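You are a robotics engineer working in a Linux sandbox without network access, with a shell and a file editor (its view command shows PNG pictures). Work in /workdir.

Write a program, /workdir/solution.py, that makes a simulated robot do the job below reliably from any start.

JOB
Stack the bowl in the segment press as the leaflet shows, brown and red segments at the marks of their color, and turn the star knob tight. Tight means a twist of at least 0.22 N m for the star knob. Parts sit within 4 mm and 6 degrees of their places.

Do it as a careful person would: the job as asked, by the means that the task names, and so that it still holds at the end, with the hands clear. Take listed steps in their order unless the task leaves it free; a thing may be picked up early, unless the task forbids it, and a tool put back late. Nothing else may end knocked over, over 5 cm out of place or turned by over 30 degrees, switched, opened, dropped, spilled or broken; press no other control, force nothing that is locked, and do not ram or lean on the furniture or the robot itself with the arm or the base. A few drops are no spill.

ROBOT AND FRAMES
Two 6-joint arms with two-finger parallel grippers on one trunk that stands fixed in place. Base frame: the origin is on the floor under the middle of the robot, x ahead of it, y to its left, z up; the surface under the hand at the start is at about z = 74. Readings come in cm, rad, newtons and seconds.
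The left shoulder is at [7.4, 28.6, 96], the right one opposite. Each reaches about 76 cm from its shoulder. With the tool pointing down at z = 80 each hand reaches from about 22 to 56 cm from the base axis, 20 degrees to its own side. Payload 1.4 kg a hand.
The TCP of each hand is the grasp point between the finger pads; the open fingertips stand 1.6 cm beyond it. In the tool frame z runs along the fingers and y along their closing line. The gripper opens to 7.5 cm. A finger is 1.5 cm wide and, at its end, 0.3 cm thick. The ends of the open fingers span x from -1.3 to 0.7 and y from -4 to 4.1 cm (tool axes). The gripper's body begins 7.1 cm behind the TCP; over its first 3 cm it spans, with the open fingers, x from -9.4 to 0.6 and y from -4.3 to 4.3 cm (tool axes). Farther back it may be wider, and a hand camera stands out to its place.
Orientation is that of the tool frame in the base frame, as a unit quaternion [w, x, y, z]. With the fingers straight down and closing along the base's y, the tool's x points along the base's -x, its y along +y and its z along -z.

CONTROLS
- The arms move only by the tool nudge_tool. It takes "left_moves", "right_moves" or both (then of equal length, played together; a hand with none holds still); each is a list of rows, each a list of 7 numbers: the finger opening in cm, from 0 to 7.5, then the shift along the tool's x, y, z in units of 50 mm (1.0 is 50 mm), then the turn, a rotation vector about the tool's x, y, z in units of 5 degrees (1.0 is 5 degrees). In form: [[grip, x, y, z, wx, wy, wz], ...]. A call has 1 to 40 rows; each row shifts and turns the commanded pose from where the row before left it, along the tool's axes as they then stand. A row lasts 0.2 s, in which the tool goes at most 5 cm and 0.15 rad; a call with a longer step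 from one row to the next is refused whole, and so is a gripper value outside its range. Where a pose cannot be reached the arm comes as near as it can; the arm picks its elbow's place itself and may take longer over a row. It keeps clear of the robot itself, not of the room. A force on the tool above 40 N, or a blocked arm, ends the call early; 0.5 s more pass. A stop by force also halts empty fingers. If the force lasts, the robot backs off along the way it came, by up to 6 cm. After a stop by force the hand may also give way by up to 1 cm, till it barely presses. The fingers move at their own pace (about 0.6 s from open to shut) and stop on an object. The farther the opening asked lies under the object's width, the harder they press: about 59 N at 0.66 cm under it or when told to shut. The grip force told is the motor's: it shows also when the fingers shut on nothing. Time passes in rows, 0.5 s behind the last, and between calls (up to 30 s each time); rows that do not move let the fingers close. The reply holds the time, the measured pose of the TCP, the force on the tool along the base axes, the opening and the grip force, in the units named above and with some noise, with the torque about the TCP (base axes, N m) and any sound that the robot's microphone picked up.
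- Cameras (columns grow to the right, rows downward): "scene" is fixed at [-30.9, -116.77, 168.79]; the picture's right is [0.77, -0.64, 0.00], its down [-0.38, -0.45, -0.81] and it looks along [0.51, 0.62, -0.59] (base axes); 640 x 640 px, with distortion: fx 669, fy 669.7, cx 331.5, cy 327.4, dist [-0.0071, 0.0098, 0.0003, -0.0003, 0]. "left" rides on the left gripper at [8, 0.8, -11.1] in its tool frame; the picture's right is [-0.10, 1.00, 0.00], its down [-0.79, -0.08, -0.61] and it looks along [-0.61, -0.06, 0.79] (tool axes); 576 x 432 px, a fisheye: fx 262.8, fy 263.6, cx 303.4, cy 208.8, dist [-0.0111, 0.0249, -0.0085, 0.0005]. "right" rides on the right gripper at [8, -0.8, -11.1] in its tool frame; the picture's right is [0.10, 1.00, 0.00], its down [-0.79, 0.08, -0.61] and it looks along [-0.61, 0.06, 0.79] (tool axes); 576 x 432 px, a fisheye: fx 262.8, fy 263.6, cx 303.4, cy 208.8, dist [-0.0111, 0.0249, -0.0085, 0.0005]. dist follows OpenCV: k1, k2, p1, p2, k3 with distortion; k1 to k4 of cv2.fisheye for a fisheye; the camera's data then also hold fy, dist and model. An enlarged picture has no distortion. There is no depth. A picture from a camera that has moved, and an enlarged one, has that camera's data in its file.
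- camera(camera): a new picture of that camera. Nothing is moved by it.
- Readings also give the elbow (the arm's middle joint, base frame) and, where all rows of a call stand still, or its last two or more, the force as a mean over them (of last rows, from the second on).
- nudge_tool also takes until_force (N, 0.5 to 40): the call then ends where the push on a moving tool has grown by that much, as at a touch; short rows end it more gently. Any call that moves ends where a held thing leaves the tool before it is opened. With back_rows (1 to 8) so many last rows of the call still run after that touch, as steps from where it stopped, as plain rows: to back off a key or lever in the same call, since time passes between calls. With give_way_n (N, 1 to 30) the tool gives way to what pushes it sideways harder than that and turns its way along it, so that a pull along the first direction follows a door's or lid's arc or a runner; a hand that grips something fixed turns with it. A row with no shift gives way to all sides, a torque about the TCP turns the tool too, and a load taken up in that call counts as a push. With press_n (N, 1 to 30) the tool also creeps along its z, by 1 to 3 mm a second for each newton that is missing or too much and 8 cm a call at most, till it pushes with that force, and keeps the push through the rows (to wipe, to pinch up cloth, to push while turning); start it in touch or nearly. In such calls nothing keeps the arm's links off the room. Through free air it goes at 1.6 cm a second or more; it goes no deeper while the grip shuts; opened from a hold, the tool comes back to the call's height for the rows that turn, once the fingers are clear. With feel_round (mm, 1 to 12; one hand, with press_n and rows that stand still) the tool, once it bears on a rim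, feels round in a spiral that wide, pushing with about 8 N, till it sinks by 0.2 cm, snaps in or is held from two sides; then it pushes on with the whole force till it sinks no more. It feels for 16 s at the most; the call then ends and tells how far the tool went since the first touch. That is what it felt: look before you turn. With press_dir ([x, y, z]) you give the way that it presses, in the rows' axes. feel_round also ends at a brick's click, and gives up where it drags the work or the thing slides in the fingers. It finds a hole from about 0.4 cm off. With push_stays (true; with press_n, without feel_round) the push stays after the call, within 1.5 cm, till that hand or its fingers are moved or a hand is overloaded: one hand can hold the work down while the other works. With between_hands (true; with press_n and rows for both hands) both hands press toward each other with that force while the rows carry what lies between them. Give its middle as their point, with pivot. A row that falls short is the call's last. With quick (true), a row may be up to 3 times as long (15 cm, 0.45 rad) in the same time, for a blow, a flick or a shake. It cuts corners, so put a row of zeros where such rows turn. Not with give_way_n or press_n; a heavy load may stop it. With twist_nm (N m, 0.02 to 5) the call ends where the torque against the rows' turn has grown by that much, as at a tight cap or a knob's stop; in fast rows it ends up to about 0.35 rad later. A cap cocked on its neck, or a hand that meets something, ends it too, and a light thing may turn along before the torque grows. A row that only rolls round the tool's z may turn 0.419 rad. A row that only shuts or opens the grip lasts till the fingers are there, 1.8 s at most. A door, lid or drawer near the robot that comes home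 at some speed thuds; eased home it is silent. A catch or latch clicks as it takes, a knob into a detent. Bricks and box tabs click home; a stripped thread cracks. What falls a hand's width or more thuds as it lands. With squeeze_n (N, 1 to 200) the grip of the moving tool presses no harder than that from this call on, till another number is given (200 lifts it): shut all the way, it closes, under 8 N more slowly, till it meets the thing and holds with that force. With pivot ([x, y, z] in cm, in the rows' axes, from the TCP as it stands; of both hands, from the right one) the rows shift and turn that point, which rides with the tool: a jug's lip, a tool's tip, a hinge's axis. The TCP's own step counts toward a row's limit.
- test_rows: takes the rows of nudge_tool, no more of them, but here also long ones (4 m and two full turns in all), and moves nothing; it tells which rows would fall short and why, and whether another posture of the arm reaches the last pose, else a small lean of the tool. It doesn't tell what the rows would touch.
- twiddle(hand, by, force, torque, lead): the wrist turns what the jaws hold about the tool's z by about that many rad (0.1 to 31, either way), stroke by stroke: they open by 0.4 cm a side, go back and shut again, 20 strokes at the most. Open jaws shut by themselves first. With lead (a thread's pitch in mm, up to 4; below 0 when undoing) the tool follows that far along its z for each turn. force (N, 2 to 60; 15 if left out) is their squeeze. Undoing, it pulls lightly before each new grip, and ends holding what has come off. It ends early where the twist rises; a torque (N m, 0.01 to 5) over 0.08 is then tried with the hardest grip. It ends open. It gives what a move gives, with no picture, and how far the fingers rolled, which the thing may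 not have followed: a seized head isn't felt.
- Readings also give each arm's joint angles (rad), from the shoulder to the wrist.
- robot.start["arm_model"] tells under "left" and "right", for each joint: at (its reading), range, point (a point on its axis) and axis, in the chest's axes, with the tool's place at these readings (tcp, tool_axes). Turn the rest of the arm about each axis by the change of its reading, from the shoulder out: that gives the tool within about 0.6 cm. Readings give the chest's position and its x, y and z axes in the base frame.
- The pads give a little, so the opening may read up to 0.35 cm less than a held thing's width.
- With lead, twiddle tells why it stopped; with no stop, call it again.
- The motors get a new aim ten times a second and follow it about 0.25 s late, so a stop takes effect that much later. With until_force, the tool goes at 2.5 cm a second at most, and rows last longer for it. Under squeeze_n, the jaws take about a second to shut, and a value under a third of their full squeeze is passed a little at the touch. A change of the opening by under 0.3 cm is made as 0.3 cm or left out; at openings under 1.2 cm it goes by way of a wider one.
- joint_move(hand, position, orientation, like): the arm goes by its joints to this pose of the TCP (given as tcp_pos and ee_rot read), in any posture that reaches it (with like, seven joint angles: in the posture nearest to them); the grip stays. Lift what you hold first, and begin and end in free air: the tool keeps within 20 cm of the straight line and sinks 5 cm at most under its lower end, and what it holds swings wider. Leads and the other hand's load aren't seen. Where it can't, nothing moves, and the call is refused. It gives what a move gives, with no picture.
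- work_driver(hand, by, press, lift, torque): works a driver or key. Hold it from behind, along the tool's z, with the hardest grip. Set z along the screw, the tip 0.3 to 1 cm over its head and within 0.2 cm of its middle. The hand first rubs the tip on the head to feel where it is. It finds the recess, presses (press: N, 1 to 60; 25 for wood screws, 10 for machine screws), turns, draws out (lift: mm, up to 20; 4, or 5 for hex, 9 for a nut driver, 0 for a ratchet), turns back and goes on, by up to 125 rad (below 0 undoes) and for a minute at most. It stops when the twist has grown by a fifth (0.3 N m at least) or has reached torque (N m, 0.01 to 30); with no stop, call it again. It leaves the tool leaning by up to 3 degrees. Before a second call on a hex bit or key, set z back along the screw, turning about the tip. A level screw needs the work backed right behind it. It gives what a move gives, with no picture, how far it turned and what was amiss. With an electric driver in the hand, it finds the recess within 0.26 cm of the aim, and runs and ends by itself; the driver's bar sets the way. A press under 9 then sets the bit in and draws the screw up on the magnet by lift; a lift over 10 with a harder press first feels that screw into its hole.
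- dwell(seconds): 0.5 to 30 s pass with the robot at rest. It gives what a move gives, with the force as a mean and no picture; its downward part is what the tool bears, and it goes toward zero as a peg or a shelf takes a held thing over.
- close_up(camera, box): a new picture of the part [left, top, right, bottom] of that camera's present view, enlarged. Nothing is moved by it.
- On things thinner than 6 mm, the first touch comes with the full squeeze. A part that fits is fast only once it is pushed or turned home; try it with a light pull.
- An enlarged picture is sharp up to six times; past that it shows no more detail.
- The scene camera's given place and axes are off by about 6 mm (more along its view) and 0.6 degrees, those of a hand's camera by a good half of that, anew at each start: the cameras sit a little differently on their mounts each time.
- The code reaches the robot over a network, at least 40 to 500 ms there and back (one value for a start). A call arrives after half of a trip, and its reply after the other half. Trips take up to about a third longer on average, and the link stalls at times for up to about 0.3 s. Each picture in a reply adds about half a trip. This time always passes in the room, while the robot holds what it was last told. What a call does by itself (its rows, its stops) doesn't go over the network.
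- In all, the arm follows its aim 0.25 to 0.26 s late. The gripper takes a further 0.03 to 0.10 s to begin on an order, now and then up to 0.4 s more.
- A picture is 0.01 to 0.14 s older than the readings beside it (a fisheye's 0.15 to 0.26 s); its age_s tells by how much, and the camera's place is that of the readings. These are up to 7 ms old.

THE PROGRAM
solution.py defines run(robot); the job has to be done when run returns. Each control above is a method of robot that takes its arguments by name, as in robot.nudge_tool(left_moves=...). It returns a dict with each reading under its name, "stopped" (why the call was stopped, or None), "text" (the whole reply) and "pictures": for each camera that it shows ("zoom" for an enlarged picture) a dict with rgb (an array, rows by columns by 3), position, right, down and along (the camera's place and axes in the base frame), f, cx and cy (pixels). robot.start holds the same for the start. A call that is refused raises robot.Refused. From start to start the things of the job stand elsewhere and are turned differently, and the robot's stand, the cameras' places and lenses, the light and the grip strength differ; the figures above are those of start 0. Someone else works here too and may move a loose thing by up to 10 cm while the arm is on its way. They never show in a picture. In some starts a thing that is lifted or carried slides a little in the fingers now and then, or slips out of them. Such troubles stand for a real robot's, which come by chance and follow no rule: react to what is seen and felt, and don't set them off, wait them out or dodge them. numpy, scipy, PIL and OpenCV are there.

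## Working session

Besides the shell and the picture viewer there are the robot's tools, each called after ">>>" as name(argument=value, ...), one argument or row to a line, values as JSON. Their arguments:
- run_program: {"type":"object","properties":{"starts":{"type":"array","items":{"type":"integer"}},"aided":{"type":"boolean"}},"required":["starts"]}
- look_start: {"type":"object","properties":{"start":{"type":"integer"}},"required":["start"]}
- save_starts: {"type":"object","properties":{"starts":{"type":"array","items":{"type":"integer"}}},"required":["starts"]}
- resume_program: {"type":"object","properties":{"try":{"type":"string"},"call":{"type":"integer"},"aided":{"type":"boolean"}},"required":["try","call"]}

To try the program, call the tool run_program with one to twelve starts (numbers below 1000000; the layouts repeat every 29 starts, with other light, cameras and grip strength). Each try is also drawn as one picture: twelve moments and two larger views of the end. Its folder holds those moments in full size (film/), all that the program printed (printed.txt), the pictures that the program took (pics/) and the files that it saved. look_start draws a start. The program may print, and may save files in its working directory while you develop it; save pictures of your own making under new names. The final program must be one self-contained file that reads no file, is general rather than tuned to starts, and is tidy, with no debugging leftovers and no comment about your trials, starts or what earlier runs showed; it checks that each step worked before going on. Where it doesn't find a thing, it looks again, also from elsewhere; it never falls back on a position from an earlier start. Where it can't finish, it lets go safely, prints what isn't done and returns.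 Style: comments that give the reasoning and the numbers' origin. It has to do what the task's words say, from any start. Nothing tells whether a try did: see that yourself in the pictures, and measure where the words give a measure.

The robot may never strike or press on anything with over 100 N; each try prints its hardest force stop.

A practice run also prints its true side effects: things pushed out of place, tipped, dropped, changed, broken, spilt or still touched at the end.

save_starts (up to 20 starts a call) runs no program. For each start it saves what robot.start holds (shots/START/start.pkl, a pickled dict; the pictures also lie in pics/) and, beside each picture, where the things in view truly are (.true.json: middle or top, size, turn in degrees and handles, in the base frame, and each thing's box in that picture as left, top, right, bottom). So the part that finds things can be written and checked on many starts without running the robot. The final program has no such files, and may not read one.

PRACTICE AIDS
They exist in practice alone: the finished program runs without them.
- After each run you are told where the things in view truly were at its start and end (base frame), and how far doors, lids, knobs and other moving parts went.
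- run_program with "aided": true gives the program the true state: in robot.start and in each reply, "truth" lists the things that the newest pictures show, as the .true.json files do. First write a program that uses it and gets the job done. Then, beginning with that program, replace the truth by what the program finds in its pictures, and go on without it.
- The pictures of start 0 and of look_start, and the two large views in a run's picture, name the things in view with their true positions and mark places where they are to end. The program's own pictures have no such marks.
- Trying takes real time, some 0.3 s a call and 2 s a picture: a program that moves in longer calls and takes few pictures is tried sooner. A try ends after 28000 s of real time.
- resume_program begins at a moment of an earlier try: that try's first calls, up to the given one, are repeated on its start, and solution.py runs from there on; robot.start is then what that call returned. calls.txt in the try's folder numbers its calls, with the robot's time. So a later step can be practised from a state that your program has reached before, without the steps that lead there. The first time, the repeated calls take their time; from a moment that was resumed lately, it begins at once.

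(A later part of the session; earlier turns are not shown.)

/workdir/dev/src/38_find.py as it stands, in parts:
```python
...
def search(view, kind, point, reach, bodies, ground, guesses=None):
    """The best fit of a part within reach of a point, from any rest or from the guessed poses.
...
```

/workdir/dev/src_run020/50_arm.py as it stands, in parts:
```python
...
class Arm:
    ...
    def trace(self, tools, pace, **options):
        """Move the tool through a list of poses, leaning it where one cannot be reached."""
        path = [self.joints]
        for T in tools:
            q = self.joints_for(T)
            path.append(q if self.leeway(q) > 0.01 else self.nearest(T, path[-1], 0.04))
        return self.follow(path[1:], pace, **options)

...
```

```bash
cd /workdir/dev; cat src/70_sight.py; cat hook.py
```

```text
# ---------------------------------------------------------------------------------------------
# Keeping track of the press and the parts with the hands' cameras.
# ---------------------------------------------------------------------------------------------
DOWN = np.diag([-1.0, 1, -1])  # fingers straight down, camera toward the robot


class Stuck(Exception):
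    """The job cannot go on."""


class Lookout:
    def __init__(self, robot):
        self.arms = left, right = [Arm(robot, side) for side in ("left", "right")]
        left.other, right.other = right, left
        self.room, self.gauge = Room(self.arms), Gauge(self.arms)
        self.random = np.random.default_rng(0)

    def overhead(self, arm, bearing):
        """Joint angles from which the camera sees a third of the table; bearing counts outward."""
        bearing *= np.sign(arm.foot[1])
        R = turn(Z * bearing) @ turn(-Y * 12 * DEG) @ DOWN
        return arm.joints_for(pose(R, arm.foot * [1, 1, 0] + polar(16, bearing, 113) - R @ arm.mount[:3, 3]))

    def travel(self, arm, goal, pace=0.7):
        """Go to joint angles by a clear way, with the other arm parked. Returns whether the arm got there."""
        for mover, q in ((arm.other, self.overhead(arm.other, 55 * DEG)), (arm, goal)):
            if mover is arm or np.abs(mover.joints - q).max() > 0.2:
                way, roomy = self.room.route(mover, q)
                if way is None or mover.follow(way, pace if roomy else 0.4):
                    return False
        return True

    def vantages(self, arm, point, distance):
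        """Joint angles from which the camera sees a point from about that far, the best first."""
        count, random = 3000, self.random
        toward = np.arctan2(*(point - arm.foot)[1::-1])
        sights = np.array([polar(np.sin(slant), way, -np.cos(slant)) for slant, way in zip(
            random.uniform(0, 62 * DEG, count), toward + random.normal(0, 0.6, count))])
        ranges = distance * random.uniform(0.85, 1.9, count)
        seen = arm.mount[:3, :3] @ unit([0, -0.5, 1])  # the point is to show well clear of the fingers
        tools = np.tile(np.eye(4), (count, 1, 1))
        for T, sight, roll, far in zip(tools, sights, random.uniform(-2, 2, count), ranges):
            R = turn(Z * (toward + roll)) @ DOWN
            T[:3, :3] = turn_onto(R @ seen, sight) @ R
            T[:3, 3] = point - far * sight - T[:3, :3] @ arm.mount[:3, 3]
        joints = arm.joints_for(tools)
        costs = 3 * np.abs(ranges / distance - 1) + 1.5 * (1 + sights[:, 2]) + 0.2 * np.abs(joints[:, 5])
        obstacles = self.room.obstacles(arm.load and arm.load.thing)
        for number in np.argsort(np.where(arm.leeway(joints) > 0.12, costs, np.inf)):
            if arm.leeway(joints[number]) > 0.12 and \
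                    self.room.clearance(arm, joints[number], 3, obstacles, 3.5, arm.load, 3.5) >= 3.5:
                yield joints[number]

    def visit(self, arm, point, distance, count):
        """Take the arm to several vantages that differ from each other, pausing at each."""
        visited = []
        for q in self.vantages(arm, point, distance):
            if all(norm((q - old) * [3, 2, 2, 1.5, 2, 1]) > 1.3 for old in visited) and self.travel(arm, q):
                visited.append(q)
                yield
                if len(visited) == count:
                    return

    def tiles(self, arm):
        """Six pictures that cover what the arm can see of the table, each with the readings it was taken at."""
        views = []
        for bearing in (45, 0, -45):
            if self.travel(arm, self.overhead(arm, bearing * DEG), pace=1):
                views += [arm.window([left, -1.0], [left + 1.2, 0.2]) for left in (-1.15, -0.05)]
        return views

    def prepare(self):
        """Raise the hands, find the press, calibrate both arms on it, and map the board."""
        room = self.room
        for arm in self.arms:
            if arm.tool[2, 3] < 98:
                arm.glide(shift(Z * (98 - arm.tool[2, 3])) @ arm.tool, 0.5)
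        views = []
        for arm in self.arms:
            arm.set_grip(3.5)
            if self.travel(arm, self.overhead(arm, -20 * DEG)):
                for _ in range(3):
                    if arm.find_mount() or not self.travel(arm, arm.joints + [0.15, 0, 0, 0, 0, 0]):
                        break
            arm.grip = 0.0  # shut fingers hide the least
            views += self.tiles(arm)
        self.locate_press(views)
        for view in views:
            view.pose = view.arm.camera_at(*view.readings)
        room.ground = Ground(views, room.press[:3, 3])
        for arm in self.arms:
            arm.grey[:] = room.ground.grey([view for view in views if view.arm is arm])
        room.ground.trim(views)
        for kind, count in STOCK.items():
            fits = discover(views, kind, room.bodies(), room.ground)[:count]
            room.things += [Thing(kind, fit.pose) for fit in fits]
            room.things += [Thing(kind, None) for _ in range(count - len(fits))]

    def locate_press(self, views):
        """Try the likeliest places of the press from close by.

        Until the arms are calibrated, views from different postures disagree by up to 15 cm; so each pair of
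        tiles makes its own guess.
        """
        guesses = [guess_press(pair, [42, 0], 55) for pair in zip(views[::2], views[1::2])]
        for score, guess in sorted(guesses, key=lambda entry: -entry[0]):
            if score > 0.3:
                self.room.press = guess
                self.gauge.forget_press(guess)
                near, far = sorted(self.arms, key=lambda arm: norm(arm.foot - guess[:3, 3]))
                if self.study_press(near, 4):
                    self.study_press(far, 4)
                    return
        raise Stuck("the press was not found")

    def study_press(self, arm, count):
        """Look at the whole press from several sides, widely at first. Returns whether it was seen."""
        room, seen = self.room, 0
        seated = [(thing.kind.solids, thing.seat) for thing in room.things if thing.seat is not None]
        for _ in self.visit(arm, room.press[:3, 3] + 3 * Z, 33, count + 3):
            centre, reach = room.press[:3, 3], 6 if seen else 14
            view = arm.look([centre + 17 * Z] + [centre + polar(9 + reach, angle) for angle in POCKETS[::3]])
            fit = find_press(view, centre, reach, seated)
            if fit.match > 0.5:
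                self.gauge.update(arm, view, fit)
                room.move_press(self.gauge.press)
                seen += 1
            if seen == count:
                break
        return seen > 0

    def see_press(self, arm, view, held=None):
        """The press's pose in a picture taken close over it, or None."""
        room = self.room
        hiders = [t.body for t in room.things if not t.lost and t is not held] + ([held.body] if held else [])
        spread = [0.6, 0.6, 0.6, 0.012, 0.012, 0.03]
        fit = fit_edges(view, PRESS, room.press, spread, 12, hiders)
        if fit.match < 0.6:
            others = [fit_edges(view, PRESS, T, spread, 12, hiders)
                      for T in slide_onto_edges(view, PRESS, room.press, 2, hiders)]
            fit = max([fit] + others, key=lambda fit: fit.match)
        if fit.match < 0.42 or fit.count < 100:
            return None
        self.gauge.update(arm, view, fit)
        room.move_press(self.gauge.press)
        return fit.pose

    def see_held(self, view, plan, doubt):
        """Take the grip from a picture. The pads square the part, but it may slide and turn between them.

        Close over the press, marks and shadows pass for the part's edges. So a new grip is believed only if it
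        fits better by doubt than the known one does.
        """
        arm, kind = plan.arm, plan.thing.kind
        guess, R = arm.tool @ inverse(plan.grip), arm.tool[:3, :3]
        lever = guess[:3, 3] - carry(arm.tool, Z * (TIP - 0.6))
        mix = np.block([[R, np.cross(R.T, lever).T], [np.zeros((3, 3)), R]])
        square = 0.15 if plan.pinch.cost >= 6 else 0.04
        spread = mix @ np.diag(np.square([0.4, 0.15, 0.4, square, 0.2, square])) @ mix.T
        # The fingers hide only what lies behind them, and the part is partly before them.
        fingers = [(Solids(finger_solids(arm.opening + 0.1)), arm.tool)]
        view.blind, blind = np.zeros_like(view.blind), view.blind
        best = kept = fit_edges(view, kind.shape, guess, [0.015] * 3 + [0.004] * 3, 3, fingers)
        if kept.match + doubt < 0.85:
            best = fit_edges(view, kind.shape, guess, spread, 12, fingers)
        if max(best.match, kept.match + doubt) < 0.65:
            tilted = [nudged(guess, mix @ [0, 0, 0, 0, angle, 0]) for angle in (-0.5, -0.25, 0, 0.25, 0.5)]
            starts = [T for start in tilted for T in slide_onto_edges(view, kind.shape, start, 1.2, fingers, 2)]
            others = [fit_edges(view, kind.shape, T, spread, 12, fingers) for T in starts]
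            best = max([best] + others, key=lambda other: other.match + 0.04 * (other is best))
        view.blind = blind
        if best.match <= max(kept.match + doubt, 0.35):
            best, kept.pose = kept, guess
        plan.thing.pose = kind.like(best.pose, guess)
        plan.grip = inverse(plan.thing.pose) @ arm.tool
        return best

    def sits(self, arm, view, thing, seat):
        """How well a view shows a part in its seat, within the seat's own play of about 1 mm."""
        kind, press = thing.kind, self.see_press(arm, view)
        press = self.room.press if press is None else press
        T, others = kind.like(press @ seat.pose, thing.pose), self.room.bodies(thing)
        spread = [0.08, 0.08, 0.03 + 0.1 * (seat.gate > 2.5 or kind in RINGS), 0.01, 0.01, 0.03]
        fit = fit_edges(view, kind.shape, T, spread, 6, others)
        miss = gap(fit.pose, kind.like(T, fit.pose))
        return fit, miss

    def see_knob(self, arm, thing):
        """Find how the knob is turned and how far it has gone down the rod. Returns whether it was seen."""
        view = arm.look_round()
        press = self.see_press(arm, view)
        press = self.room.press if press is None else press
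        fit = max((fit_edges(view, KNOB.shape, press @ pose(turn(Z * yaw), Z * (ROD_TOP + up)),
                             [0.05, 0.05, 0.4, 0.02, 0.02, 0.3], 10)
                   for yaw in np.arange(0, 60, 15) * DEG for up in (0.3, 0.7, 1.2)), key=lambda fit: fit.match)
        if fit.match > 0.45:
            thing.seat = inverse(press) @ fit.pose
            thing.pose = self.room.press @ thing.seat
        return fit.match > 0.45

    def refit(self, view, thing, careful):
        """Fit a resting thing near its last pose, and failing that in any pose."""
        kind, room, point = thing.kind, self.room, thing.pose[:3, 3]
        fit = search(view, kind, point, 1.8, room.bodies(thing), room.ground, [thing.pose])
        if fit.score < (0.75 if careful else 0.55):
            other = search(view, kind, point, 2.5, room.bodies(thing), room.ground)
            fit = other if other.score > fit.score + 0.03 else fit
        return fit

    def observe(self, arm, view, target=None, held=None):
        """Bring the loose things near the hand up to date, and find those that are not where they were."""
        room = self.room
        near = [t for t in room.things if t.seat is None and not t.lost and t is not held
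                and norm(t.pose[:3, 3] - arm.tool[:3, 3]) < 14 + t.kind.radius]
        for thing in sorted(near, key=lambda t: t is not target):
            shape, hiders = thing.kind.shape, in_line(view, thing.pose[:3, 3], thing.kind.radius, room.bodies(thing))
            whole = len(shape.visible(carry(inverse(thing.pose), view.eye))[0])
            if thing is target or len(Outline(view, shape, thing.pose, hiders, 9999)) > 0.8 * whole:
                fit = self.refit(view, thing, thing is target)
                thing.lost = fit.score < 0.45
                if thing is target and fit.score > 0.65 and room.ground.bears(thing.kind, fit.pose):
                    self.gauge.level(arm, view, fit, room.ground.level(fit.pose[:3, 3]) + thing.kind.drop(fit.pose))
                    room.move_press(self.gauge.press)
                if fit.score > 0.65 or (thing is target and not thing.lost):
                    thing.pose = thing.kind.like(fit.pose, thing.pose)
        self.recover([view])

    def recover(self, views, anywhere=False):
        """Give what the views show besides the known things to the lost ones."""
        for kind in STOCK:
            lost = [t for t in self.room.things if t.lost and t.kind is kind]
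            if lost:
                for fit in discover(views, kind, self.room.bodies(), self.room.ground, 0.6, anywhere)[:len(lost)]:
                    thing = min(lost, key=lambda t: np.inf if t.pose is None else norm((t.pose - fit.pose)[:3, 3]))
                    thing.pose, thing.lost, thing.hunted = fit.pose, False, False
                    lost.remove(thing)

    def nearest_arm(self, point):
        arm = min(self.arms, key=lambda arm: norm(arm.foot - point))
        arm.grip = 0.0  # shut fingers hide the least
        return arm

    def review(self, thing):
        """Look at a thing from close by."""
        arm = self.nearest_arm(thing.pose[:3, 3])
        for _ in self.visit(arm, thing.pose[:3, 3], 19, 1):
            self.observe(arm, arm.look_at(thing.pose[:3, 3], thing.kind.radius + 6), thing)

    def comb(self, thing, point, count):
        """Look for a lost thing round a point, from so many sides. Returns whether it was found."""
        arm = self.nearest_arm(point)
        for _ in self.visit(arm, point, 30, count):
            view = arm.look_at(point, 15)
            for anywhere in (False, norm(point - self.room.press[:3, 3]) < 22):
                self.recover([view], anywhere)
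            if not thing.lost:
                return True
        return False

    def hunt(self, thing, thorough):
        """Look for a lost thing round its last place, then over the whole table: from high up, or piece by piece."""
        if thing.pose is not None and self.comb(thing, np.r_[thing.pose[:2, 3], BOARD], 3):
            return
        if thorough:
            spots = [[x, y, 0] for y in range(-42, 43, 21) for x in (-14, 10)]
            any(self.comb(thing, spot, 1) for spot in carry(self.room.ground.pose, spots))
        for arm in self.arms:
            if thing.lost:
                arm.grip = 0.0
                views = self.tiles(arm)
                for anywhere in (False, True):
                    self.recover(views, anywhere)
import pickle, time, traceback, os, io, sys
np.set_printoptions(suppress=True,linewidth=200,precision=1)
LOG=[]; NZ=[0]; JOB=[None]; TRACE=open('trace.txt','w'); T0=time.process_time(); W0=time.time(); W=[W0]; CALLS=[0]; TRUTH=[None]
RESUME=globals().get('RESUME'); CAP=globals().get('CAP',4500)
def now(): return max(a.reply['t'] for a in JOB[0].arms) if JOB[0] else 0
def say(*a): print(f'{now():6.1f} z{NZ[0]-1}',*[np.round(x,2) if isinstance(x,float) else x for x in a],file=TRACE,flush=True)
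def save_log(): pickle.dump(LOG,open('log.pkl','wb'))
def state(a): return dict(side=a.side,aim=a.aim.copy(),read=a.read.copy(),errors=a.errors.copy(),opening=a.opening,grip=a.grip,force=a.force,torque=a.reply[a.side+'_torque'],mount=a.mount.copy(),t=a.reply['t'],grey=a.grey.copy(),tool=a.tool,learnt=a.learnt.copy())
def wrapm(cls,name):
    def deco(f):
        old=getattr(cls,name); setattr(cls,name,lambda self,*a,**k:f(old,self,*a,**k))
    return deco
MM=[10,10,10,57,57,57]
class Spy:
    def __init__(self,robot): self.robot=robot; self.start=robot.start; self.Refused=robot.Refused
    def __getattr__(self,name):
        f=getattr(self.robot,name)
        def call(**k):
            if CALLS[1:]==[]: CALLS.append(0); r=f(**k); CALLS[0]+=1; W[0]=time.time(); return r
            if time.time()-W[0]>CAP: raise Stuck('dev: wall time')
            CALLS[0]+=1; r=f(**k); t=r.get('text','')
            if 'truth' in r: TRUTH[0]=r['truth']
            extra=' '.join(l for l in t.split('\n') if not l.startswith(('left','right','chest','t:')))
            if r.get('stopped') or name in('twiddle','work_driver') or 'feel_round' in k or any(w in t for w in('short','cannot','sound','thud','reach','click')): say('   !!',name,[f'{k}: {r[k]}' for k in r if 'short' in k] or '',extra.replace('; the commanded pose is now the measured one','')[:500])
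            return r
        return call
@wrapm(Arm,'play')
def _(old,self,rows,**o):
    before=state(self); out=old(self,rows,**o)
    LOG.append(dict(state(self),what='play',before=before,aims=np.array([r[0] for r in rows]),stopped=out,options=o,mode=MODE[0]))
    return out
MODE=[None]
@wrapm(Arm,'follow')
def _(old,self,path,*a,**k):
    MODE[0]=dict(free=k.get('free',True),goal=path[-1].copy(),start=self.joints,n=len(path)); out=old(self,path,*a,**k); MODE[0]=None; return out
@wrapm(Arm,'window')
def _(old,self,low,high):
    v=old(self,low,high); v.number=NZ[0]; NZ[0]+=1
    LOG.append(dict(state(self),what='view',zoom=v.number,pose=v.pose.copy(),low=low,high=high,truth=TRUTH[0],press=JOB[0] and JOB[0].room.press)); return v
def notefit(what,view,kind,fit,**k):
    if fit.pose is not None: LOG.append(dict(what='fit',tag=what,zoom=view.number,kind=kind,pose=inverse(view.pose)@fit.pose,match=fit.match,score=fit.score,count=fit.count,**k))
@wrapm(Arm,'find_mount')
def _(old,self):
    m=self.mount.copy(); ok=old(self); say('mount',self.side,ok,gap(m,self.mount)*[10,10,10,1000,1000,1000]); return ok
@wrapm(Gauge,'update')
def _(old,self,arm,view,fit):
    e=gap(fit.pose,self.press); old(self,arm,view,fit); notefit('press',view,'press',fit)
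    if fit.match<.55 or (JOB[0].room.ground is not None and norm(e[:3])>.6): say('   press',arm.side,fit.match,fit.count,e*MM)
@wrapm(Lookout,'see_press')
def _(old,self,*a):
    T=old(self,*a)
    if T is None: say('   PRESS NOT SEEN')
    return T
@wrapm(Lookout,'see_held')
def _(old,self,view,plan,doubt):
    g=plan.grip; fit=old(self,view,plan,doubt); notefit('held',view,plan.thing.kind.name,fit); loose=doubt==-1
    A,B=inverse(g),inverse(plan.grip); d=gap(A,B)*MM
    if loose or np.abs(d).max()>.8 or fit.match<.5: say('   held',fit.match,fit.count,d,'open',plan.arm.opening)
    return fit
@wrapm(Lookout,'refit')
def _(old,self,view,thing,careful):
    fit=old(self,view,thing,careful); notefit('rest',view,thing.kind.name,fit); d=gap(thing.pose,thing.kind.like(fit.pose,thing.pose))*MM
    if careful or fit.score<.6 or np.abs(d).max()>15: say('   refit','TARGET' if careful else '',thing.kind.name,thing.pose[:3,3],fit.score,d)
    return fit
@wrapm(Lookout,'hunt')
def _(old,self,thing,*a):
    say('HUNT',thing.kind.name,None if thing.pose is None else thing.pose[:3,3],*a); old(self,thing,*a); say('  ->',thing.lost or thing.pose[:3,3])
def tilt_of(T): return round(float(np.degrees(np.arccos(min(1,abs(T[2,2]))))))
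@wrapm(Lookout,'prepare')
def _(old,self):
    JOB[0]=self
    if RESUME: return load_state(self)
    old(self); say('press',self.room.press[:3,3],yaw_of(self.room.press)/DEG,'board',self.room.ground.pose[:2,3],self.room.ground.half)
    say('map',' '.join(f"{t.kind.name[0]}{t.kind.name.split()[-1][0]}"+('LOST' if t.lost else f"{t.pose[:2,3].round().astype(int)}t{tilt_of(t.pose)}") for t in self.room.things))
KINDS={k.name:k for k in STOCK}
def dump_state(job):
    room=job.room; seats=[s for step in job.steps for s in step]
    arms=[{k:(v if k!='reply' else {n:x for n,x in v.items() if n!='pictures'}) for k,v in a.__dict__.items() if k not in('robot','chain','errors','lens','load','other')} for a in job.arms]
    things=[dict(t.__dict__,kind=t.kind.name,at=[i for i,s in enumerate(seats) if s.thing is t]) for t in room.things]
    g=room.ground
    pickle.dump(dict(arms=arms,things=things,press=room.press,gauge=(job.gauge.state,job.gauge.covariance),ground=dict(pose=g.pose,half=g.half,corners=g.corners,field=g.field.corners,solids=g.solids.corners)),open(f'state_{CALLS[0]}.pkl','wb'))
def load_state(job):
    d=pickle.loads(RESUME['state']) if isinstance(RESUME,dict) else RESUME; room=job.room; seats=[s for step in job.steps for s in step]
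    for a,s in zip(job.arms,d['arms']): a.__dict__.update(s)
    job.gauge.state[:]=d['gauge'][0]; job.gauge.covariance=d['gauge'][1]; room.press=d['press']
    room.ground=g=Ground.__new__(Ground); g.__dict__.update(d['ground']); g.field=Solids(g.field); g.solids=Solids(g.solids)
    for s in d['things']:
        t=Thing(KINDS[s['kind']],None); t.__dict__.update({k:v for k,v in s.items() if k not in('kind','at')}); room.things.append(t)
        for i in s['at']: seats[i].thing=t
def lean(T): return round(float(np.degrees(np.arccos(min(1,-T[2,2])))))
def tell(p): return f'{p.arm.side} -> '+(f'seat {yaw_of(p.seat.pose)/DEG:.0f}' if p.seat else f'{p.target[:2,3]} t{tilt_of(p.target)}')+f' effort {p.effort} lean {lean(p.tool)}'
@wrapm(Job,'choose')
def _(old,self,seats):
    if max(t.failures for t in self.room.things)>4.5: raise Stuck('dev: too many failures')
    save_log(); dump_state(self); c=CALLS[0]; p=old(self,seats); t=p.thing
    say(f'PLAN [call {c}] {t.kind.name} {t.pose[:3,3]} t{tilt_of(t.pose)} lean {lean(t.pose@p.grip)} pinch {p.pinches.index(p.pinch)} {tell(p)} cost {p.cost:.0f} cpu {time.process_time()-T0:.0f} wall {time.time()-W0:.0f}'); return p
@wrapm(Job,'replan')
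def _(old,self,plan,aside):
    say('REPLAN',aside); ok=old(self,plan,aside); say('  ->',ok and tell(plan)); return ok
@wrapm(Job,'set_aside')
def _(old,self,plan): say('SET ASIDE'); old(self,plan)
@wrapm(Lookout,'review')
def _(old,self,t): say('REVIEW',t.kind.name); old(self,t)
@wrapm(Gauge,'level')
def _(old,self,arm,view,fit,h):
    z=fit.pose[2,3]; old(self,arm,view,fit,h)
    if abs(z-h)>.2: say('   level',arm.side,(z-h)*10,(fit.pose[2,3]-h)*10)
@wrapm(Job,'pick')
def _(old,self,plan):
    ok=old(self,plan)
    if not ok: say('PICK FAILED',plan.arm.opening)
    return ok
@wrapm(Job,'inspect')
def _(old,self,*a):
    try: return old(self,*a)
    except Slipped: say('SLIPPED',a[0].arm.opening,a[0].arm.tool[:3,3]); raise
@wrapm(Room,'route')
def _(old,self,arm,goal,*a):
    w=old(self,arm,goal,*a)
    if not w[1]: say('   NO ROUTE' if w[0] is None else '   narrow',arm.side,arm.tool[:3,3],arm.tool_at(goal)[:3,3])
    return w
_run=run
def run(robot):
    spy=Spy(robot)
    if RESUME: spy.start=pickle.loads(RESUME['start']); CALLS[0]=RESUME['call']
    pickle.dump({k:v for k,v in spy.start.items()},open('start.pkl','wb'))
    try: _run(spy)
    except Exception: say(traceback.format_exc()); print(traceback.format_exc()[-400:])
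    save_log(); say('END cpu',time.process_time()-T0,'wall',time.time()-W0)
```

```bash
cd /workdir/dev; cat src/38_find.py
```

```text
# ---------------------------------------------------------------------------------------------
# Finding the board and the parts in pictures.
# ---------------------------------------------------------------------------------------------
class Ground:
    """The board of about 86 x 39 cm on the table; its origin is the middle of its top."""

    def __init__(self, views, near):
        """The board is where a frame of the table's green fits round a field without green."""
        cell, corner, self.half = 0.25, np.asarray(near[:2]) - [45, 75], np.array([19.5, 43.0])
        picture, seen = from_above(views, BOARD, corner, (400, 600), cell)
        red_green, green_blue = np.moveaxis(chroma(picture, [1, 1, 1]), -1, 0)
        green = (red_green < -0.07) & (red_green - green_blue < -0.2)
        votes, best = (seen * np.where(green, 1, -0.5)).astype(np.float32), -np.inf
        for yaw in np.arange(-12, 12.1, 0.5) * DEG:
            local = (np.stack(np.mgrid[-130:131, -205:206], -1) * cell) @ turn(Z * yaw)[:2, :2]
            outside = (np.abs(local) - self.half).max(-1)
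            scores = cv2.matchTemplate(votes, (np.sign(outside) * (np.abs(outside) < 3)).astype(np.float32),
                                       cv2.TM_CCORR)
            if scores.max() > best:
                best, index = scores.max(), np.unravel_index(scores.argmax(), scores.shape)
                self.pose = pose(turn(Z * yaw), [*(corner + cell * np.add(index, [130, 205])), BOARD])
        # The table reaches toward the robot as far as most of what is seen before the board is green.
        local = (corner + cell * np.argwhere(seen) - self.pose[:2, 3]) @ self.pose[:2, :2]
        votes = np.where(green[seen], 1, -0.7) * (np.abs(local[:, 1]) < 50)
        front = max(np.arange(-33, -23, 0.25), key=lambda x: votes[local[:, 0] > x].sum() - 3 * x)
        self.field = Solids([box(front - 2.5, 26, -58, 58, -9, 9)])  # a part may stand out over that edge

    def trim(self, views):
        """Move each edge to where the board's grey ends."""
        edges, offsets = np.zeros((2, 2)), np.arange(-2.5, 2.5, 0.1)
        for axis, side in np.ndindex(2, 2):
            along = np.arange(2 - self.half[1 - axis], self.half[1 - axis] - 2, 0.5)
            local = np.zeros((len(offsets), len(along), 3))
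            local[..., axis], local[..., 1 - axis] = (2 * side - 1) * (self.half[axis] + offsets[:, None]), along
            votes = -0.01 * np.sign(offsets)
            for view in views:
                pixels = view.project(carry(self.pose, local))
                column, row = np.moveaxis(np.clip(pixels, 0, view.size - 1).astype(int), -1, 0)
                grey = view.mask("grey")[row, column] & (view.smooth[row, column, 1] > 0.4 * view.grey[1])
                votes += (view.shows(pixels).all(0) * (grey - 0.3)).sum(1)
            edges[axis, side] = self.half[axis] + offsets[np.cumsum(votes).argmax()] + 0.1
        self.pose, self.half = self.pose @ shift([*(edges[:, 1] - edges[:, 0]) / 2, 0]), edges.mean(1)
        self.corners = np.c_[np.multiply(rectangle(-1, 1, -1, 1), self.half), np.zeros(4)]
        self.solids = Solids([prism_corners(self.corners[:, :2], TABLE - BOARD, 0)])

    def outside(self, points):
        """How far points lie outside the board's outline; negative over it."""
        return (np.abs(carry(inverse(self.pose), points)[..., :2]) - self.half).max(-1)

    def level(self, points):
        return np.where(self.outside(points) < 0, BOARD, TABLE)

    def bears(self, kind, T):
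        """Whether a part lies plainly on the board or on the table, away from the step between them."""
        height = T[2, 3] - kind.drop(T) - self.level(T[:3, 3])
        return kind.nearest_rest(T)[1] < 0.06 and abs(height) < 0.7 and abs(self.outside(T[:3, 3])) > 0.8

    def grey(self, views):
        """The board's colour in these views; most of it is bare."""
        points = carry(self.pose, [[x, y, 0] for x in range(-18, 19) for y in range(-42, 43)])
        pixels = [(view, view.project(points)) for view in views]
        colours = np.vstack([view.rgb[tuple(p[view.shows(p)].astype(int).T[::-1])] for view, p in pixels]) + 4.0
        hues = chroma(colours, [1, 1, 1])
        return np.median(colours[np.abs(hues - np.median(hues, 0)).max(1) < 0.06], 0)

    def holds(self, points):
        """Whether parts may lie there: on the board or on a strip of the table round it."""
        return self.field.distance(carry(inverse(self.pose), points)) < 0

    def region(self, view, test):
        """The pixels whose point at the board's height passes a test."""
        points = view.on_level(np.stack(np.mgrid[2:view.size:4, 2:view.size:4][::-1], -1), BOARD)
        passed = test(points.reshape(-1, 3)).reshape(points.shape[:2]).astype(np.uint8)
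        return cv2.resize(passed, (view.size, view.size), interpolation=cv2.INTER_NEAREST) > 0

    def colour(self, view, colour):
        """Which pixels have a material's colour, and which of them cannot be told from the board's edge.

        Steel and black are greys. They stand out against the table, and against the board by their brightness.
        """
        if colour not in view.maps:
            if colour in HUES:
                mask = view.mask(colour)
            else:
                value, board = view.smooth.mean(-1), self.region(view, lambda points: self.outside(points) < 0)
                grey, reach = view.mask("grey"), int(5 * view.scale(view.on_level(np.full(2, view.size / 2), BOARD)))
                bare = (grey & board).astype(np.float32) + 1e-3
                for _ in range(2):
                    around = cv2.blur(value * bare, (2 * reach + 1,) * 2) / cv2.blur(bare, (2 * reach + 1,) * 2)
                    bare *= np.where(np.abs(value - around) < 0.15 * around, 1, 0.1)
                if colour == "black":
                    mask = grey & (value < np.where(board, 0.75 * around, 0.7 * view.grey[1]))
                    mask |= value < 0.3 * view.grey[1]  # too dark to have a hue of its own
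                else:
                    mask = np.where(board, (value > 1.12 * around) & (grey | view.mask("green")), grey & (value > 40))
            rim = self.rim(view) if colour in ("maple", "steel") else np.zeros_like(mask)
            view.maps[colour] = mask, rim & ~(mask & (value > 1.12 * around)) if colour == "steel" else rim
        return view.maps[colour]

    def rim(self, view):
        """The pixels of the board's edge, whose plywood looks like maple."""
        mask = np.zeros((view.size, view.size), np.uint8)
        for a, b in zip(self.corners, np.roll(self.corners, -1, 0)):
            line = carry(self.pose, np.linspace(a, b, 30))
            line = line[(line - view.eye) @ view.pose[:3, 2] > 4]
            facing = np.cross(self.pose[:3, :3] @ (b - a), Z) @ (view.eye - carry(self.pose, a)) > 0
            for piece in zip(line, line[1:]):
                pixels = view.project(np.vstack([piece, piece - Z * (BOARD - TABLE) * facing]))
                hull = cv2.convexHull(np.clip(pixels, -3000, 3000).astype(np.int32))
                cv2.fillConvexPoly(mask, hull, 1)
                cv2.polylines(mask, [hull], True, 1, int(np.clip(0.9 * view.scale(piece[0]), 1, 100)))
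        return mask > 0


def in_line(view, point, radius, bodies):
    """The bodies that overlap, as the camera sees them, a ball round a point."""
    ray, out = unit(point - view.eye), []
    for solids, T in bodies:
        middle = carry(T, solids.middle) - view.eye
        if middle @ ray > -solids.radius and norm(np.cross(middle, ray)) < solids.radius + 1.2 * radius:
            out.append((solids, T))
    return out


def covered(view, bodies, grown=0.0):
    """The pixels that show the bodies, or lie within grown cm of them."""
    mask = np.zeros((view.size, view.size), np.uint8)
    for solids, T in bodies:
        middle = carry(T, solids.middle)
        if (middle - view.eye) @ view.pose[:3, 2] > 0.6 * solids.radius:
            pixels = 2 * int(min(grown * view.scale(middle), 25)) + 1
            mask |= cv2.dilate(view.silhouette(solids, T), np.ones((pixels, pixels)))
    return mask > 0


def band_round(silhouette, pixels):
    return cv2.dilate(silhouette, np.ones((2 * pixels + 3,) * 2)) - cv2.dilate(silhouette, np.ones((3, 3)))


def stability(kind, T, ground, bodies):
    """Up to 1, how well a pose could last: the part is borne, propped if it leans, and not inside another."""
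    corners = carry(T, kind.solids.points)
    from_bodies = min([apart((kind.solids, T), body, 3) for body in bodies], default=3)
    air = min((corners[:, 2] - ground.level(corners)).min(), from_bodies)
    # Leaning on the board's edge, its middle is beside the board.
    propped = from_bodies < 0.5 or -0.33 < ground.outside(T[:3, 3]) / kind.radius < 1.2
    lean = 0 if propped else kind.nearest_rest(T)[1]
    return np.interp(air, [0.7, 2.0], [1, 0.55]) * np.interp(lean, [0.08, 0.25], [1, 0.72]) * \
        np.interp(from_bodies, [-1.0, -0.4], [0.75, 1])


def rate(view, kind, fit, others, ground):
    """A fit's score from 0 to 1: its edges match, it has its colour, and that colour ends with it."""
    silhouette = view.silhouette(kind.solids, fit.pose)
    mask, rim = ground.colour(view, kind.colour)
    judged = (view.blind == 0) & ~others & ~rim
    inside = (cv2.erode(silhouette, np.ones((3, 3))) > 0) & judged
    if inside.sum() <= 0.3 * silhouette.sum() or not fit.count:
        return 0.0
    fill, whole = min(1.0, 0.1 + mask[inside].mean()), 1 - 0.4 * (others | (view.blind > 0))[silhouette > 0].mean()
    if kind is WASHER:  # it mirrors its surroundings, and seen edge-on it is like any corner of the board
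        plain = (view.mask("grey") | view.mask("green"))[inside].mean()
        facing = abs(unit(view.eye - fit.pose[:3, 3]) @ fit.pose[:3, 2])
        return whole * fit.match * min(1, 0.2 + plain) * min(1, 0.85 + 0.3 * fill) * min(1, 0.55 + 1.3 * facing)
    band = (band_round(silhouette, max(2, int(0.4 * view.scale(fit.pose[:3, 3])))) > 0) & judged
    spill = (mask & band).sum() / max(band.sum(), 1)
    return whole * (0.3 + 0.7 * fit.match) * fill * (1 - (0.3 if kind is KNOB else 0.6) * spill)


def orientations(kind, leaning, rests=None):
    """Poses on z = 0 in which the part may lie; leaning ones are tipped over an edge."""
    poses = []
    for down in kind.rests[:rests]:
        repeats = kind.folds if abs(down[2]) > 0.99 else 1 + kind.flips * (abs(down[0]) > 0.99)
        yaws = np.arange(0, 360 / repeats, min(15, 120 / repeats) * (1 + leaning)) if repeats else [0]
        poses += [kind.lying(down, yaw * DEG) for yaw in yaws]
    if leaning:
        tilt = np.arctan2(1.5, 1.1 * kind.radius)
        turned = [turn(polar(tilt, way)) @ T[:3, :3] for T in poses for way in POCKETS[::2]]
        poses = [pose(R, Z * kind.drop(R)) for R in turned]
    return poses


def search(view, kind, point, reach, bodies, ground, guesses=None):
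    """The best fit of a part within reach of a point, from any rest or from the guessed poses.

    Outlines are compared in a small picture. Parts at the board's edge or on the press may lean.
    """
    small = view.towards(point, kind.radius + reach + 1.2, np.clip(45 / kind.radius, 9, 18))
    bodies = in_line(view, point, kind.radius + reach, bodies)
    in_front = [(solids, T) for solids, T in bodies if solids is not PRESS.solids]
    others, scale = covered(small, in_front), small.scale(point)
    mask, rim = ground.colour(small, kind.colour)
    colour = np.where((small.blind > 0) | others | rim, 0.4, mask).astype(np.float32)
    uneven = abs(ground.outside(point)) < kind.radius or point[2] > BOARD + kind.half + 1.5

    def best_of(poses, tilt, tries=5):
        ranked = []
        for T in poses:
            silhouette, cut = small.silhouette(kind.solids, T), int(reach * scale)
            template = silhouette - 0.7 * band_round(silhouette, int(0.5 * scale)).astype(np.float32)
            fills = cv2.matchTemplate(colour, template[cut:-cut, cut:-cut], cv2.TM_CCORR) / silhouette.sum()
            shifts = np.subtract(cv2.minMaxLoc(fills)[3], cut) + square_grid(4, 2)
            shifts = square_grid(cut, 2) if kind is WASHER else shifts
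            scores = edge_scores(Outline(small, kind.shape, T, most=90), shifts, 3)
            scores += 0.15 * fills[tuple((shifts + cut).T[::-1])] if kind is WASHER else fills.max()
            ranked.append((scores.max(), swung(small, T, shifts[scores.argmax()])))
        fits = []
        for _, T in sorted(ranked, key=lambda entry: -entry[0])[:tries]:
            spread = [1.5, 1.5, 1.0 if uneven else 0.25, tilt, tilt, 0.3]
            if guesses is None and not uneven:
                T[:3, 3] = small.on_level(small.project(T[:3, 3]), ground.level(point) + kind.drop(T))
            if tilt > 0.1:
                T = fit_edges(small, kind.shape, T, spread, 9, bodies).pose
            fit = fit_edges(small, kind.shape, T, spread, 6, bodies)
            fit.score = rate(small, kind, fit, others, ground) * stability(kind, fit.pose, ground, bodies)
            fits.append(fit)
        return max(fits, key=lambda fit: fit.score), tilt

    def laid(poses):
        floor = max(ground.level(point), point[2] - kind.half - 1.0) if uneven else ground.level(point)
        return [pose(T[:3, :3], small.on_level(small.centre, floor + T[2, 3])) for T in poses]

    poses = guesses or laid(orientations(kind, False))
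    fit, tilt = best_of(poses, 0.015)
    if uneven:
        # A free tilt always fits better, the more so if it can hide the washer's faint flank.
        loose, handicap = [best_of(poses, 0.2)], 0.7 if kind is WASHER else 0.2
        if guesses is None and max(fit.score, loose[0][0].score) < 0.85:
            loose.append(best_of(laid(orientations(kind, True)), 0.2, 12))
        fit, tilt = max([(fit, tilt)] + loose, key=lambda entry: entry[0].score - handicap * entry[1])
    if fit.count and view.scale(point) > 1.2 * scale:
        spread = [1.5, 1.5, 1.0 if uneven else 0.25, tilt, tilt, 0.3]
        fine = fit_edges(view, kind.shape, fit.pose, spread, int(2.5 * view.scale(point) / scale), bodies)
        fit.pose, fit.information = fine.pose, fine.information
    return fit


def resting_point(view, pixel, kind, bodies, ground):
    """Where a part's middle is, if it shows at that pixel and rests on the ground or on a body."""
    points = view.on_level(np.tile(pixel, (60, 1)), np.linspace(BOARD + 14, TABLE, 60)[:, None])
    under = points - Z * kind.half
    borne = under[:, 2] <= ground.level(points) + 0.15
    for solids, T in bodies:
        borne |= solids.distance(carry(inverse(T), under)) < -0.05
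    return points[borne.argmax()]


def seeds(view, kind, bodies, ground, anywhere):
    """Places in a view where a part may be that the bodies do not explain: (promise, point, reach).

    The press and its marks show many colours, so it is searched only if the part may be anywhere.
    """
    mask, rim = ground.colour(view, kind.colour)
    alike = [other.solids for other in STOCK if other.colour == kind.colour]
    known = [(solids, T) for solids, T in bodies if not anywhere or solids in alike]
    free = ground.region(view, ground.holds) & (view.blind == 0) & ~covered(view, known, 0.5)
    masks = [mask & ~rim & free]
    if kind is WASHER:  # a sharp edge parts it from a patch of light beside it, and its hole is a dark spot
        masks.append(masks[0] & (np.hypot(*(slope[..., 0] for slope in view.slopes)) < 0.02))
        value, cm = view.smooth[..., 1], view.scale(view.on_level(np.full(2, view.size / 2), BOARD))
        kernel = cv2.getStructuringElement(cv2.MORPH_ELLIPSE, (int(np.clip(1.8 * cm, 9, 61)),) * 2)
        spots = (value < 0.45 * cv2.morphologyEx(value, cv2.MORPH_CLOSE, kernel)) & view.mask("grey") & free
        masks.append(cv2.dilate(cv2.morphologyEx(spots.astype(np.uint8), cv2.MORPH_OPEN, np.ones((3, 3))), kernel) > 0)
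    border = cv2.dilate(np.pad(view.blind[2:-2, 2:-2], 2, constant_values=1), np.ones((5, 5))) > 0
    found = []
    for mask in masks:
        opened = cv2.morphologyEx(mask.astype(np.uint8), cv2.MORPH_OPEN, np.ones((3, 3)))
        _, labels, boxes, _ = cv2.connectedComponentsWithStats(opened)
        for label in 1 + np.flatnonzero(boxes[1:, 4] > 25):
            x, y, width, height, area = boxes[label]
            point = resting_point(view, [x + width / 2, y + height / 2], kind, bodies if anywhere else [], ground)
            scale, cut = view.scale(point), label in labels[border]
            size = max(width, height) / scale / 2
            if size < 2.5 * kind.radius + 3 and area / scale ** 2 > 0.4 * kind.radius ** 2:
                promise = (0.4 if cut else 1) / norm(point - view.eye)
                found.append((promise, point, np.clip(size - 0.7 * kind.radius, 1.6, 5) + 2 * cut))
    return found


def discover(views, kind, bodies, ground, least=0.55, anywhere=False):
    """Fits of all parts of a kind that the views show besides the bodies, the best first."""
    found, tried = [], []
    for _ in range(3):  # parts that touch form one blob, which gives them up one after the other
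        known = list(bodies) + [(kind.solids, fit.pose) for fit in found]
        places = [(*seed, view) for view in views for seed in seeds(view, kind, known, ground, anywhere)]
        before = len(found)
        for _, point, reach, view in sorted(places, key=lambda place: -place[0])[:30]:
            if any(norm(point - fit.pose[:3, 3]) < kind.radius for fit in found[before:]) or \
                    any(view is old and norm(point - spot) < 0.7 for old, spot in tried):
                continue
            tried.append((view, point))
            fit = search(view, kind, point, reach, list(bodies) + [(kind.solids, f.pose) for f in found], ground)
            apart = all(norm(fit.pose[:3, 3] - other.pose[:3, 3]) > max(1.9, 0.8 * kind.radius) for other in found)
            if fit.score > least and apart and ground.holds(fit.pose[None, :3, 3])[0]:
                found.append(fit)
        if len(found) == before:
            break
    return sorted(found, key=lambda fit: -fit.score)
```

```bash
cd /workdir; for k in 58 37 39 50 53 47 34 54; do echo "== $k"; grep -E "HOOK|knob at|PICK FAILED|SLIPPED|SET ASIDE|HUNT|REPLAN|NO ROUTE|!!|END|pull" runs/022_start$k/trace.txt | cut -c1-190 | head -24; done
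```

```text
== 58
 465.6 z86 PICK FAILED 4.19
1301.0 z302 HOOK [ 66.3 -64.3  78.2] [ 0.6 -0.3 -0.7] [-5.9  6.8 -0.7]
1807.2 z367    !! nudge_tool  stopped in row 27 (right hand): the torque grew by the amount asked
1855.1 z369    !! nudge_tool  stopped in row 4 (right hand): the torque grew by the amount asked
1869.0 z370    !! nudge_tool  stopped in row 37 (right hand): the torque grew by the amount asked
1884.5 z371 knob at [  0.4  -0.3 162.9]
1894.2 z371 END cpu 94.86 wall 2473.33
== 37
 132.1 z22 PICK FAILED 4.16
 204.8 z47 PICK FAILED 4.22
 204.8 z47 HUNT walnut segment [53.5  8.6 76.9] False
 261.1 z54 REPLAN False
 387.7 z87 REPLAN False
 708.6 z185 REPLAN True
 732.6 z189 REPLAN False
 753.1 z193 REPLAN False
1160.6 z333 PICK FAILED 4.19
1206.7 z347 PICK FAILED 4.19
1241.9 z359    !! nudge_tool  
1245.5 z360    !! nudge_tool  
1248.1 z360 PICK FAILED 4.19
1434.9 z401    !! nudge_tool  
1439.3 z402    !! nudge_tool  
1446.9 z402 PICK FAILED 4.22
1571.5 z433 HOOK [ 71.3 -58.2  78.2] [ 0.7 -0.3 -0.6] [-8.6 -2.5 -0.8]
1603.7 z435    !! nudge_tool  stopped in row 11 (right hand): the held thing left the tool
1608.6 z435 SLIPPED 0.0 [ 66.9 -56.5  82.3]
1611.7 z435 HUNT padauk ring [ 66.1 -60.6  81.5] False
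1626.2 z437 HOOK [ 68.1 -60.3  77.5] [ 0.7 -0.4 -0.6] [-8.1  4.  -0.2]
1818.1 z493    !! nudge_tool  stopped in row 22 (right hand): the torque grew by the amount asked
2043.0 z503    !! nudge_tool  stopped in row 39 (right hand): the torque grew by the amount asked
2089.9 z505    !! nudge_tool  stopped in row 4 (right hand): the torque grew by the amount asked
== 39
 411.6 z86    !! nudge_tool  stopped in row 5 (left hand): the held thing left the tool
 415.4 z86 SLIPPED 0.0 [49.9 26.9 80.3]
 418.4 z86 HUNT padauk segment [49.7 25.9 79.3] False
 800.3 z201    !! nudge_tool  stopped in row 8 (left hand): the held thing left the tool
 804.4 z201 SLIPPED 0.0 [26.3  0.9 81.2]
 808.0 z201 HUNT maple segment [25.8  0.9 80. ] False
 987.0 z244    !! nudge_tool  stopped in row 8 (right hand): the held thing left the tool
 991.0 z244 SLIPPED 0.0 [ 39.5 -53.8  82.4]
 994.1 z244 HUNT maple ring [ 44.2 -56.4  81.3] False
1051.3 z258 HOOK [ 66.3 -63.4  78.4] [ 0.7 -0.4 -0.7] [-3.3  8.4 -0.9]
1464.1 z309    !! nudge_tool  stopped in row 18 (right hand): the torque grew by the amount asked
1500.2 z311    !! nudge_tool  stopped in row 7 (right hand): the torque grew by the amount asked
1535.5 z313    !! nudge_tool  stopped in row 3 (right hand): the torque grew by the amount asked
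1547.3 z314    !! nudge_tool  stopped in row 13 (right hand): the torque grew by the amount asked
1555.1 z315 knob at [ -0.   -0.5 162.7]
1564.9 z315 END cpu 98.89 wall 2113.98
== 50
 634.4 z153 REPLAN False
 798.8 z218 REPLAN True
1042.2 z290 REPLAN False
1308.5 z365 PICK FAILED 6.57
1373.1 z380 PICK FAILED 5.19
1795.9 z424    !! nudge_tool  stopped in row 20 (right hand): the torque grew by the amount asked
1815.2 z425    !! nudge_tool  stopped in row 20 (right hand): the torque grew by the amount asked
1826.7 z426 knob at [  0.1  -0.3 162. ]
1837.1 z426 END cpu 118.87 wall 2454.86
== 53
 313.9 z69 REPLAN False
 392.4 z85 PICK FAILED 5.22
 399.2 z86 PICK FAILED 3.98
 491.3 z104    !! nudge_tool  stops so far: 1, the hardest at 40 N stopped in row 2 (right hand): the force on the tool passed its limit at 40 N (the readings are from after the stop)
 513.3 z109 PICK FAILED 5.22
 681.8 z180 REPLAN True
1271.6 z363 REPLAN False
1271.6 z363 SET ASIDE
1290.5 z363 HUNT maple ring [41.9  9.3 78.2] False
1367.2 z375 HOOK [ 74.7 -40.1  78.3] [ 0.8 -0.1 -0.6] [-8.8 -1.8 -0.9]
1781.7 z435    !! nudge_tool  stops so far: 1, the hardest at 40 N stopped in row 20 (right hand): the torque grew by the amount asked
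1819.7 z437    !! nudge_tool  stops so far: 1, the hardest at 40 N stopped in row 10 (right hand): the torque grew by the amount asked
1832.8 z438    !! nudge_tool  stops so far: 1, the hardest at 40 N stopped in row 32 (right hand): the torque grew by the amount asked
1847.7 z439 knob at [  0.4   0.1 163.2]
1856.9 z439 END cpu 129.33 wall 2556.49
== 47
 374.3 z83 REPLAN False
 458.4 z101 PICK FAILED 4.21
 470.3 z102 PICK FAILED 4.21
 955.8 z212    !! nudge_tool  stopped in row 7 (left hand): the held thing left the tool
 960.3 z212 SLIPPED 0.0 [30.   5.4 80.5]
 964.0 z212 HUNT maple segment [29.5  5.5 79.3] False
 982.2 z214    !! nudge_tool  stopped in row 5 (left hand): the held thing left the tool
 986.4 z214 SLIPPED 0.0 [29.1  5.7 80.1]
 989.7 z214 HUNT maple segment [28.4  5.8 78.9] False
1066.7 z224 PICK FAILED 4.2
1742.8 z341    !! nudge_tool  stopped in row 20 (right hand): the torque grew by the amount asked
1786.4 z343    !! nudge_tool  stopped in row 3 (right hand): the torque grew by the amount asked
1799.7 z344    !! nudge_tool  stopped in row 12 (right hand): the torque grew by the amount asked
1807.7 z345 knob at [  0.3  -0.6 162.7]
1818.9 z345 END cpu 99.2 wall 2391.17
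== 34
 702.9 z169 REPLAN False
1408.4 z308    !! nudge_tool  stopped in row 35 (right hand): the held thing left the tool
1461.6 z310    !! nudge_tool  stopped in row 3 (right hand): the torque grew by the amount asked
1473.8 z311    !! nudge_tool  stopped in row 14 (right hand): the torque grew by the amount asked
1481.7 z312 knob at [ -0.2  -0.1 162.2]
1491.5 z312 END cpu 83.29 wall 2006.22
== 54
1107.2 z246 HOOK [ 62.  -61.1  78.4] [ 0.5 -0.3 -0.8] [-7.9  4.4 -0.7]
1563.2 z301    !! nudge_tool  stopped in row 17 (right hand): the torque grew by the amount asked
1605.0 z303    !! nudge_tool  stopped in row 5 (right hand): the torque grew by the amount asked
1642.8 z305    !! nudge_tool  stopped in row 3 (right hand): the torque grew by the amount asked
1656.0 z306    !! nudge_tool  stopped in row 10 (right hand): the torque grew by the amount asked
1664.5 z307 knob at [  0.3  -0.2 161.7]
1675.8 z307 END cpu 94.71 wall 2186.81
```

```bash
cd /workdir; awk '$1>405 && $1<470' runs/022_start55/trace.txt | cut -c1-200
```

```text
 406.8 z90    refit TARGET padauk segment [ 33.6 -12.   76.6] 0.98 [-0.   3.4  1.  -0.8  0.5  1.8]
 406.8 z90 PLAN [call 236] padauk segment [ 33.6 -11.7  76.7] t1 lean 1 pinch 0 right -> seat 0 effort 0 lean 0 cost 10 cpu 48 wall 525
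 420.0 z91    refit TARGET padauk segment [ 33.6 -11.7  76.7] 0.99 [ 1.3  3.1  0.3  0.4 -0.6  0.4]
 427.6 z92    held 0.96 142 [-1.1  0.3  0.3 -0.  -0.  -0.3] open 2.32
 433.7 z95 gate [  0.6  -1.1 -35.8  -0.1   0.2   0.1]
 435.9 z96 gate [  3.9   0.3 -19.9  -0.1  -0.6   0.1]
 437.2 z97 gate [  4.    0.4 -19.9  -0.3  -0.6  -0.1]
 438.6 z98 gate [  4.    0.4 -19.9  -0.3  -0.6  -0.1]
 440.0 z99 gate [  4.    0.5 -19.9  -0.4  -0.7  -0.1]
 441.4 z100 gate [  4.    0.6 -19.9  -0.4  -0.7  -0. ]
 442.8 z101 gate [  4.    0.6 -19.8  -0.4  -0.7  -0. ]
 442.8 z102 down [ 4.   0.7 -7.4 -0.4 -0.7 -0. ]
 442.8 z102    !! nudge_tool  stops so far: 1, the hardest at 72 N stopped in row 1 (right hand): the force on the tool passed its limit at 72 N (the readings are from after the stop)
 447.0 z103 LEFT padauk segment [-0.1  0.2 -0.   0.2 -0.1 -2.1] 0.57 126
 447.0 z103 PLAN [call 267] maple segment [32.2 -3.1 76.8] t0 lean 0 pinch 0 right -> seat 90 effort 0 lean 0 cost 10 cpu 50 wall 573
 452.3 z104    refit TARGET maple segment [32.2 -3.1 76.8] 0.96 [-1.  -0.1  2.4  0.8  0.5  0.2]
 452.3 z104    level right 3.88 3.8
 460.8 z105    held 0.84 142 [-1.3 -0.1  0.7  0.4  1.5  0.3] open 2.32
 460.8 z105    narrow right [32.1 -3.1 82.8] [ 26.4 -25.   85.2]
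```

```bash
cd /workdir; python3 - <<'E'
import re,glob
for f in sorted(glob.glob('runs/0[12]*_start*/trace.txt')):
    n=0;bad=[]
    for l in open(f):
        m=re.search(r' gate \[(.*)\]',l)
        if m:
            v=[float(x) for x in m.group(1).split()]
            n+=1
            if v[2]<-18: bad.append(l.split()[0])
    if bad: print(f,n,bad[:12])
E
grep -n "def gap" -A8 dev/src/10_geometry.py
```

```text
runs/011_start0/trace.txt 174 ['703.0', '704.4', '705.9', '707.3', '708.7']
runs/012_start0/trace.txt 691 ['323.7', '1677.5', '2574.3', '3520.0', '3523.6']
runs/013_start2/trace.txt 97 ['816.0']
runs/013_start9/trace.txt 28 ['454.7', '457.9', '459.9', '461.6', '463.4', '465.2', '467.0']
runs/017_start3/trace.txt 150 ['1318.5', '1321.4', '1323.0', '1324.5', '1326.0', '1328.5', '1330.2']
runs/017_start5/trace.txt 84 ['576.8', '579.6', '581.7', '583.7']
runs/017_start7/trace.txt 130 ['494.0', '496.3', '497.9', '499.4', '500.9', '502.5', '504.0']
runs/022_start34/trace.txt 113 ['460.3']
runs/022_start39/trace.txt 110 ['488.3']
runs/022_start50/trace.txt 160 ['532.9', '535.3', '537.1', '538.9', '540.5', '542.1', '543.8']
runs/022_start53/trace.txt 173 ['483.8', '485.9', '487.3', '488.6', '490.0', '491.3']
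runs/022_start54/trace.txt 112 ['842.8']
runs/022_start55/trace.txt 71 ['433.7', '435.9', '437.2', '438.6', '440.0', '441.4', '442.8']
71:def gap(T, goal):
72-    """The step for which nudged(T, step) is the goal."""
73-    return np.r_[goal[:3, 3] - T[:3, 3], turn_vector(goal[:3, :3] @ T[:3, :3].T)]
74-
75-
76-def polar(radius, angle, z=0.0):
77-    return np.array([radius * np.cos(angle), radius * np.sin(angle), z])
78-
79-
```

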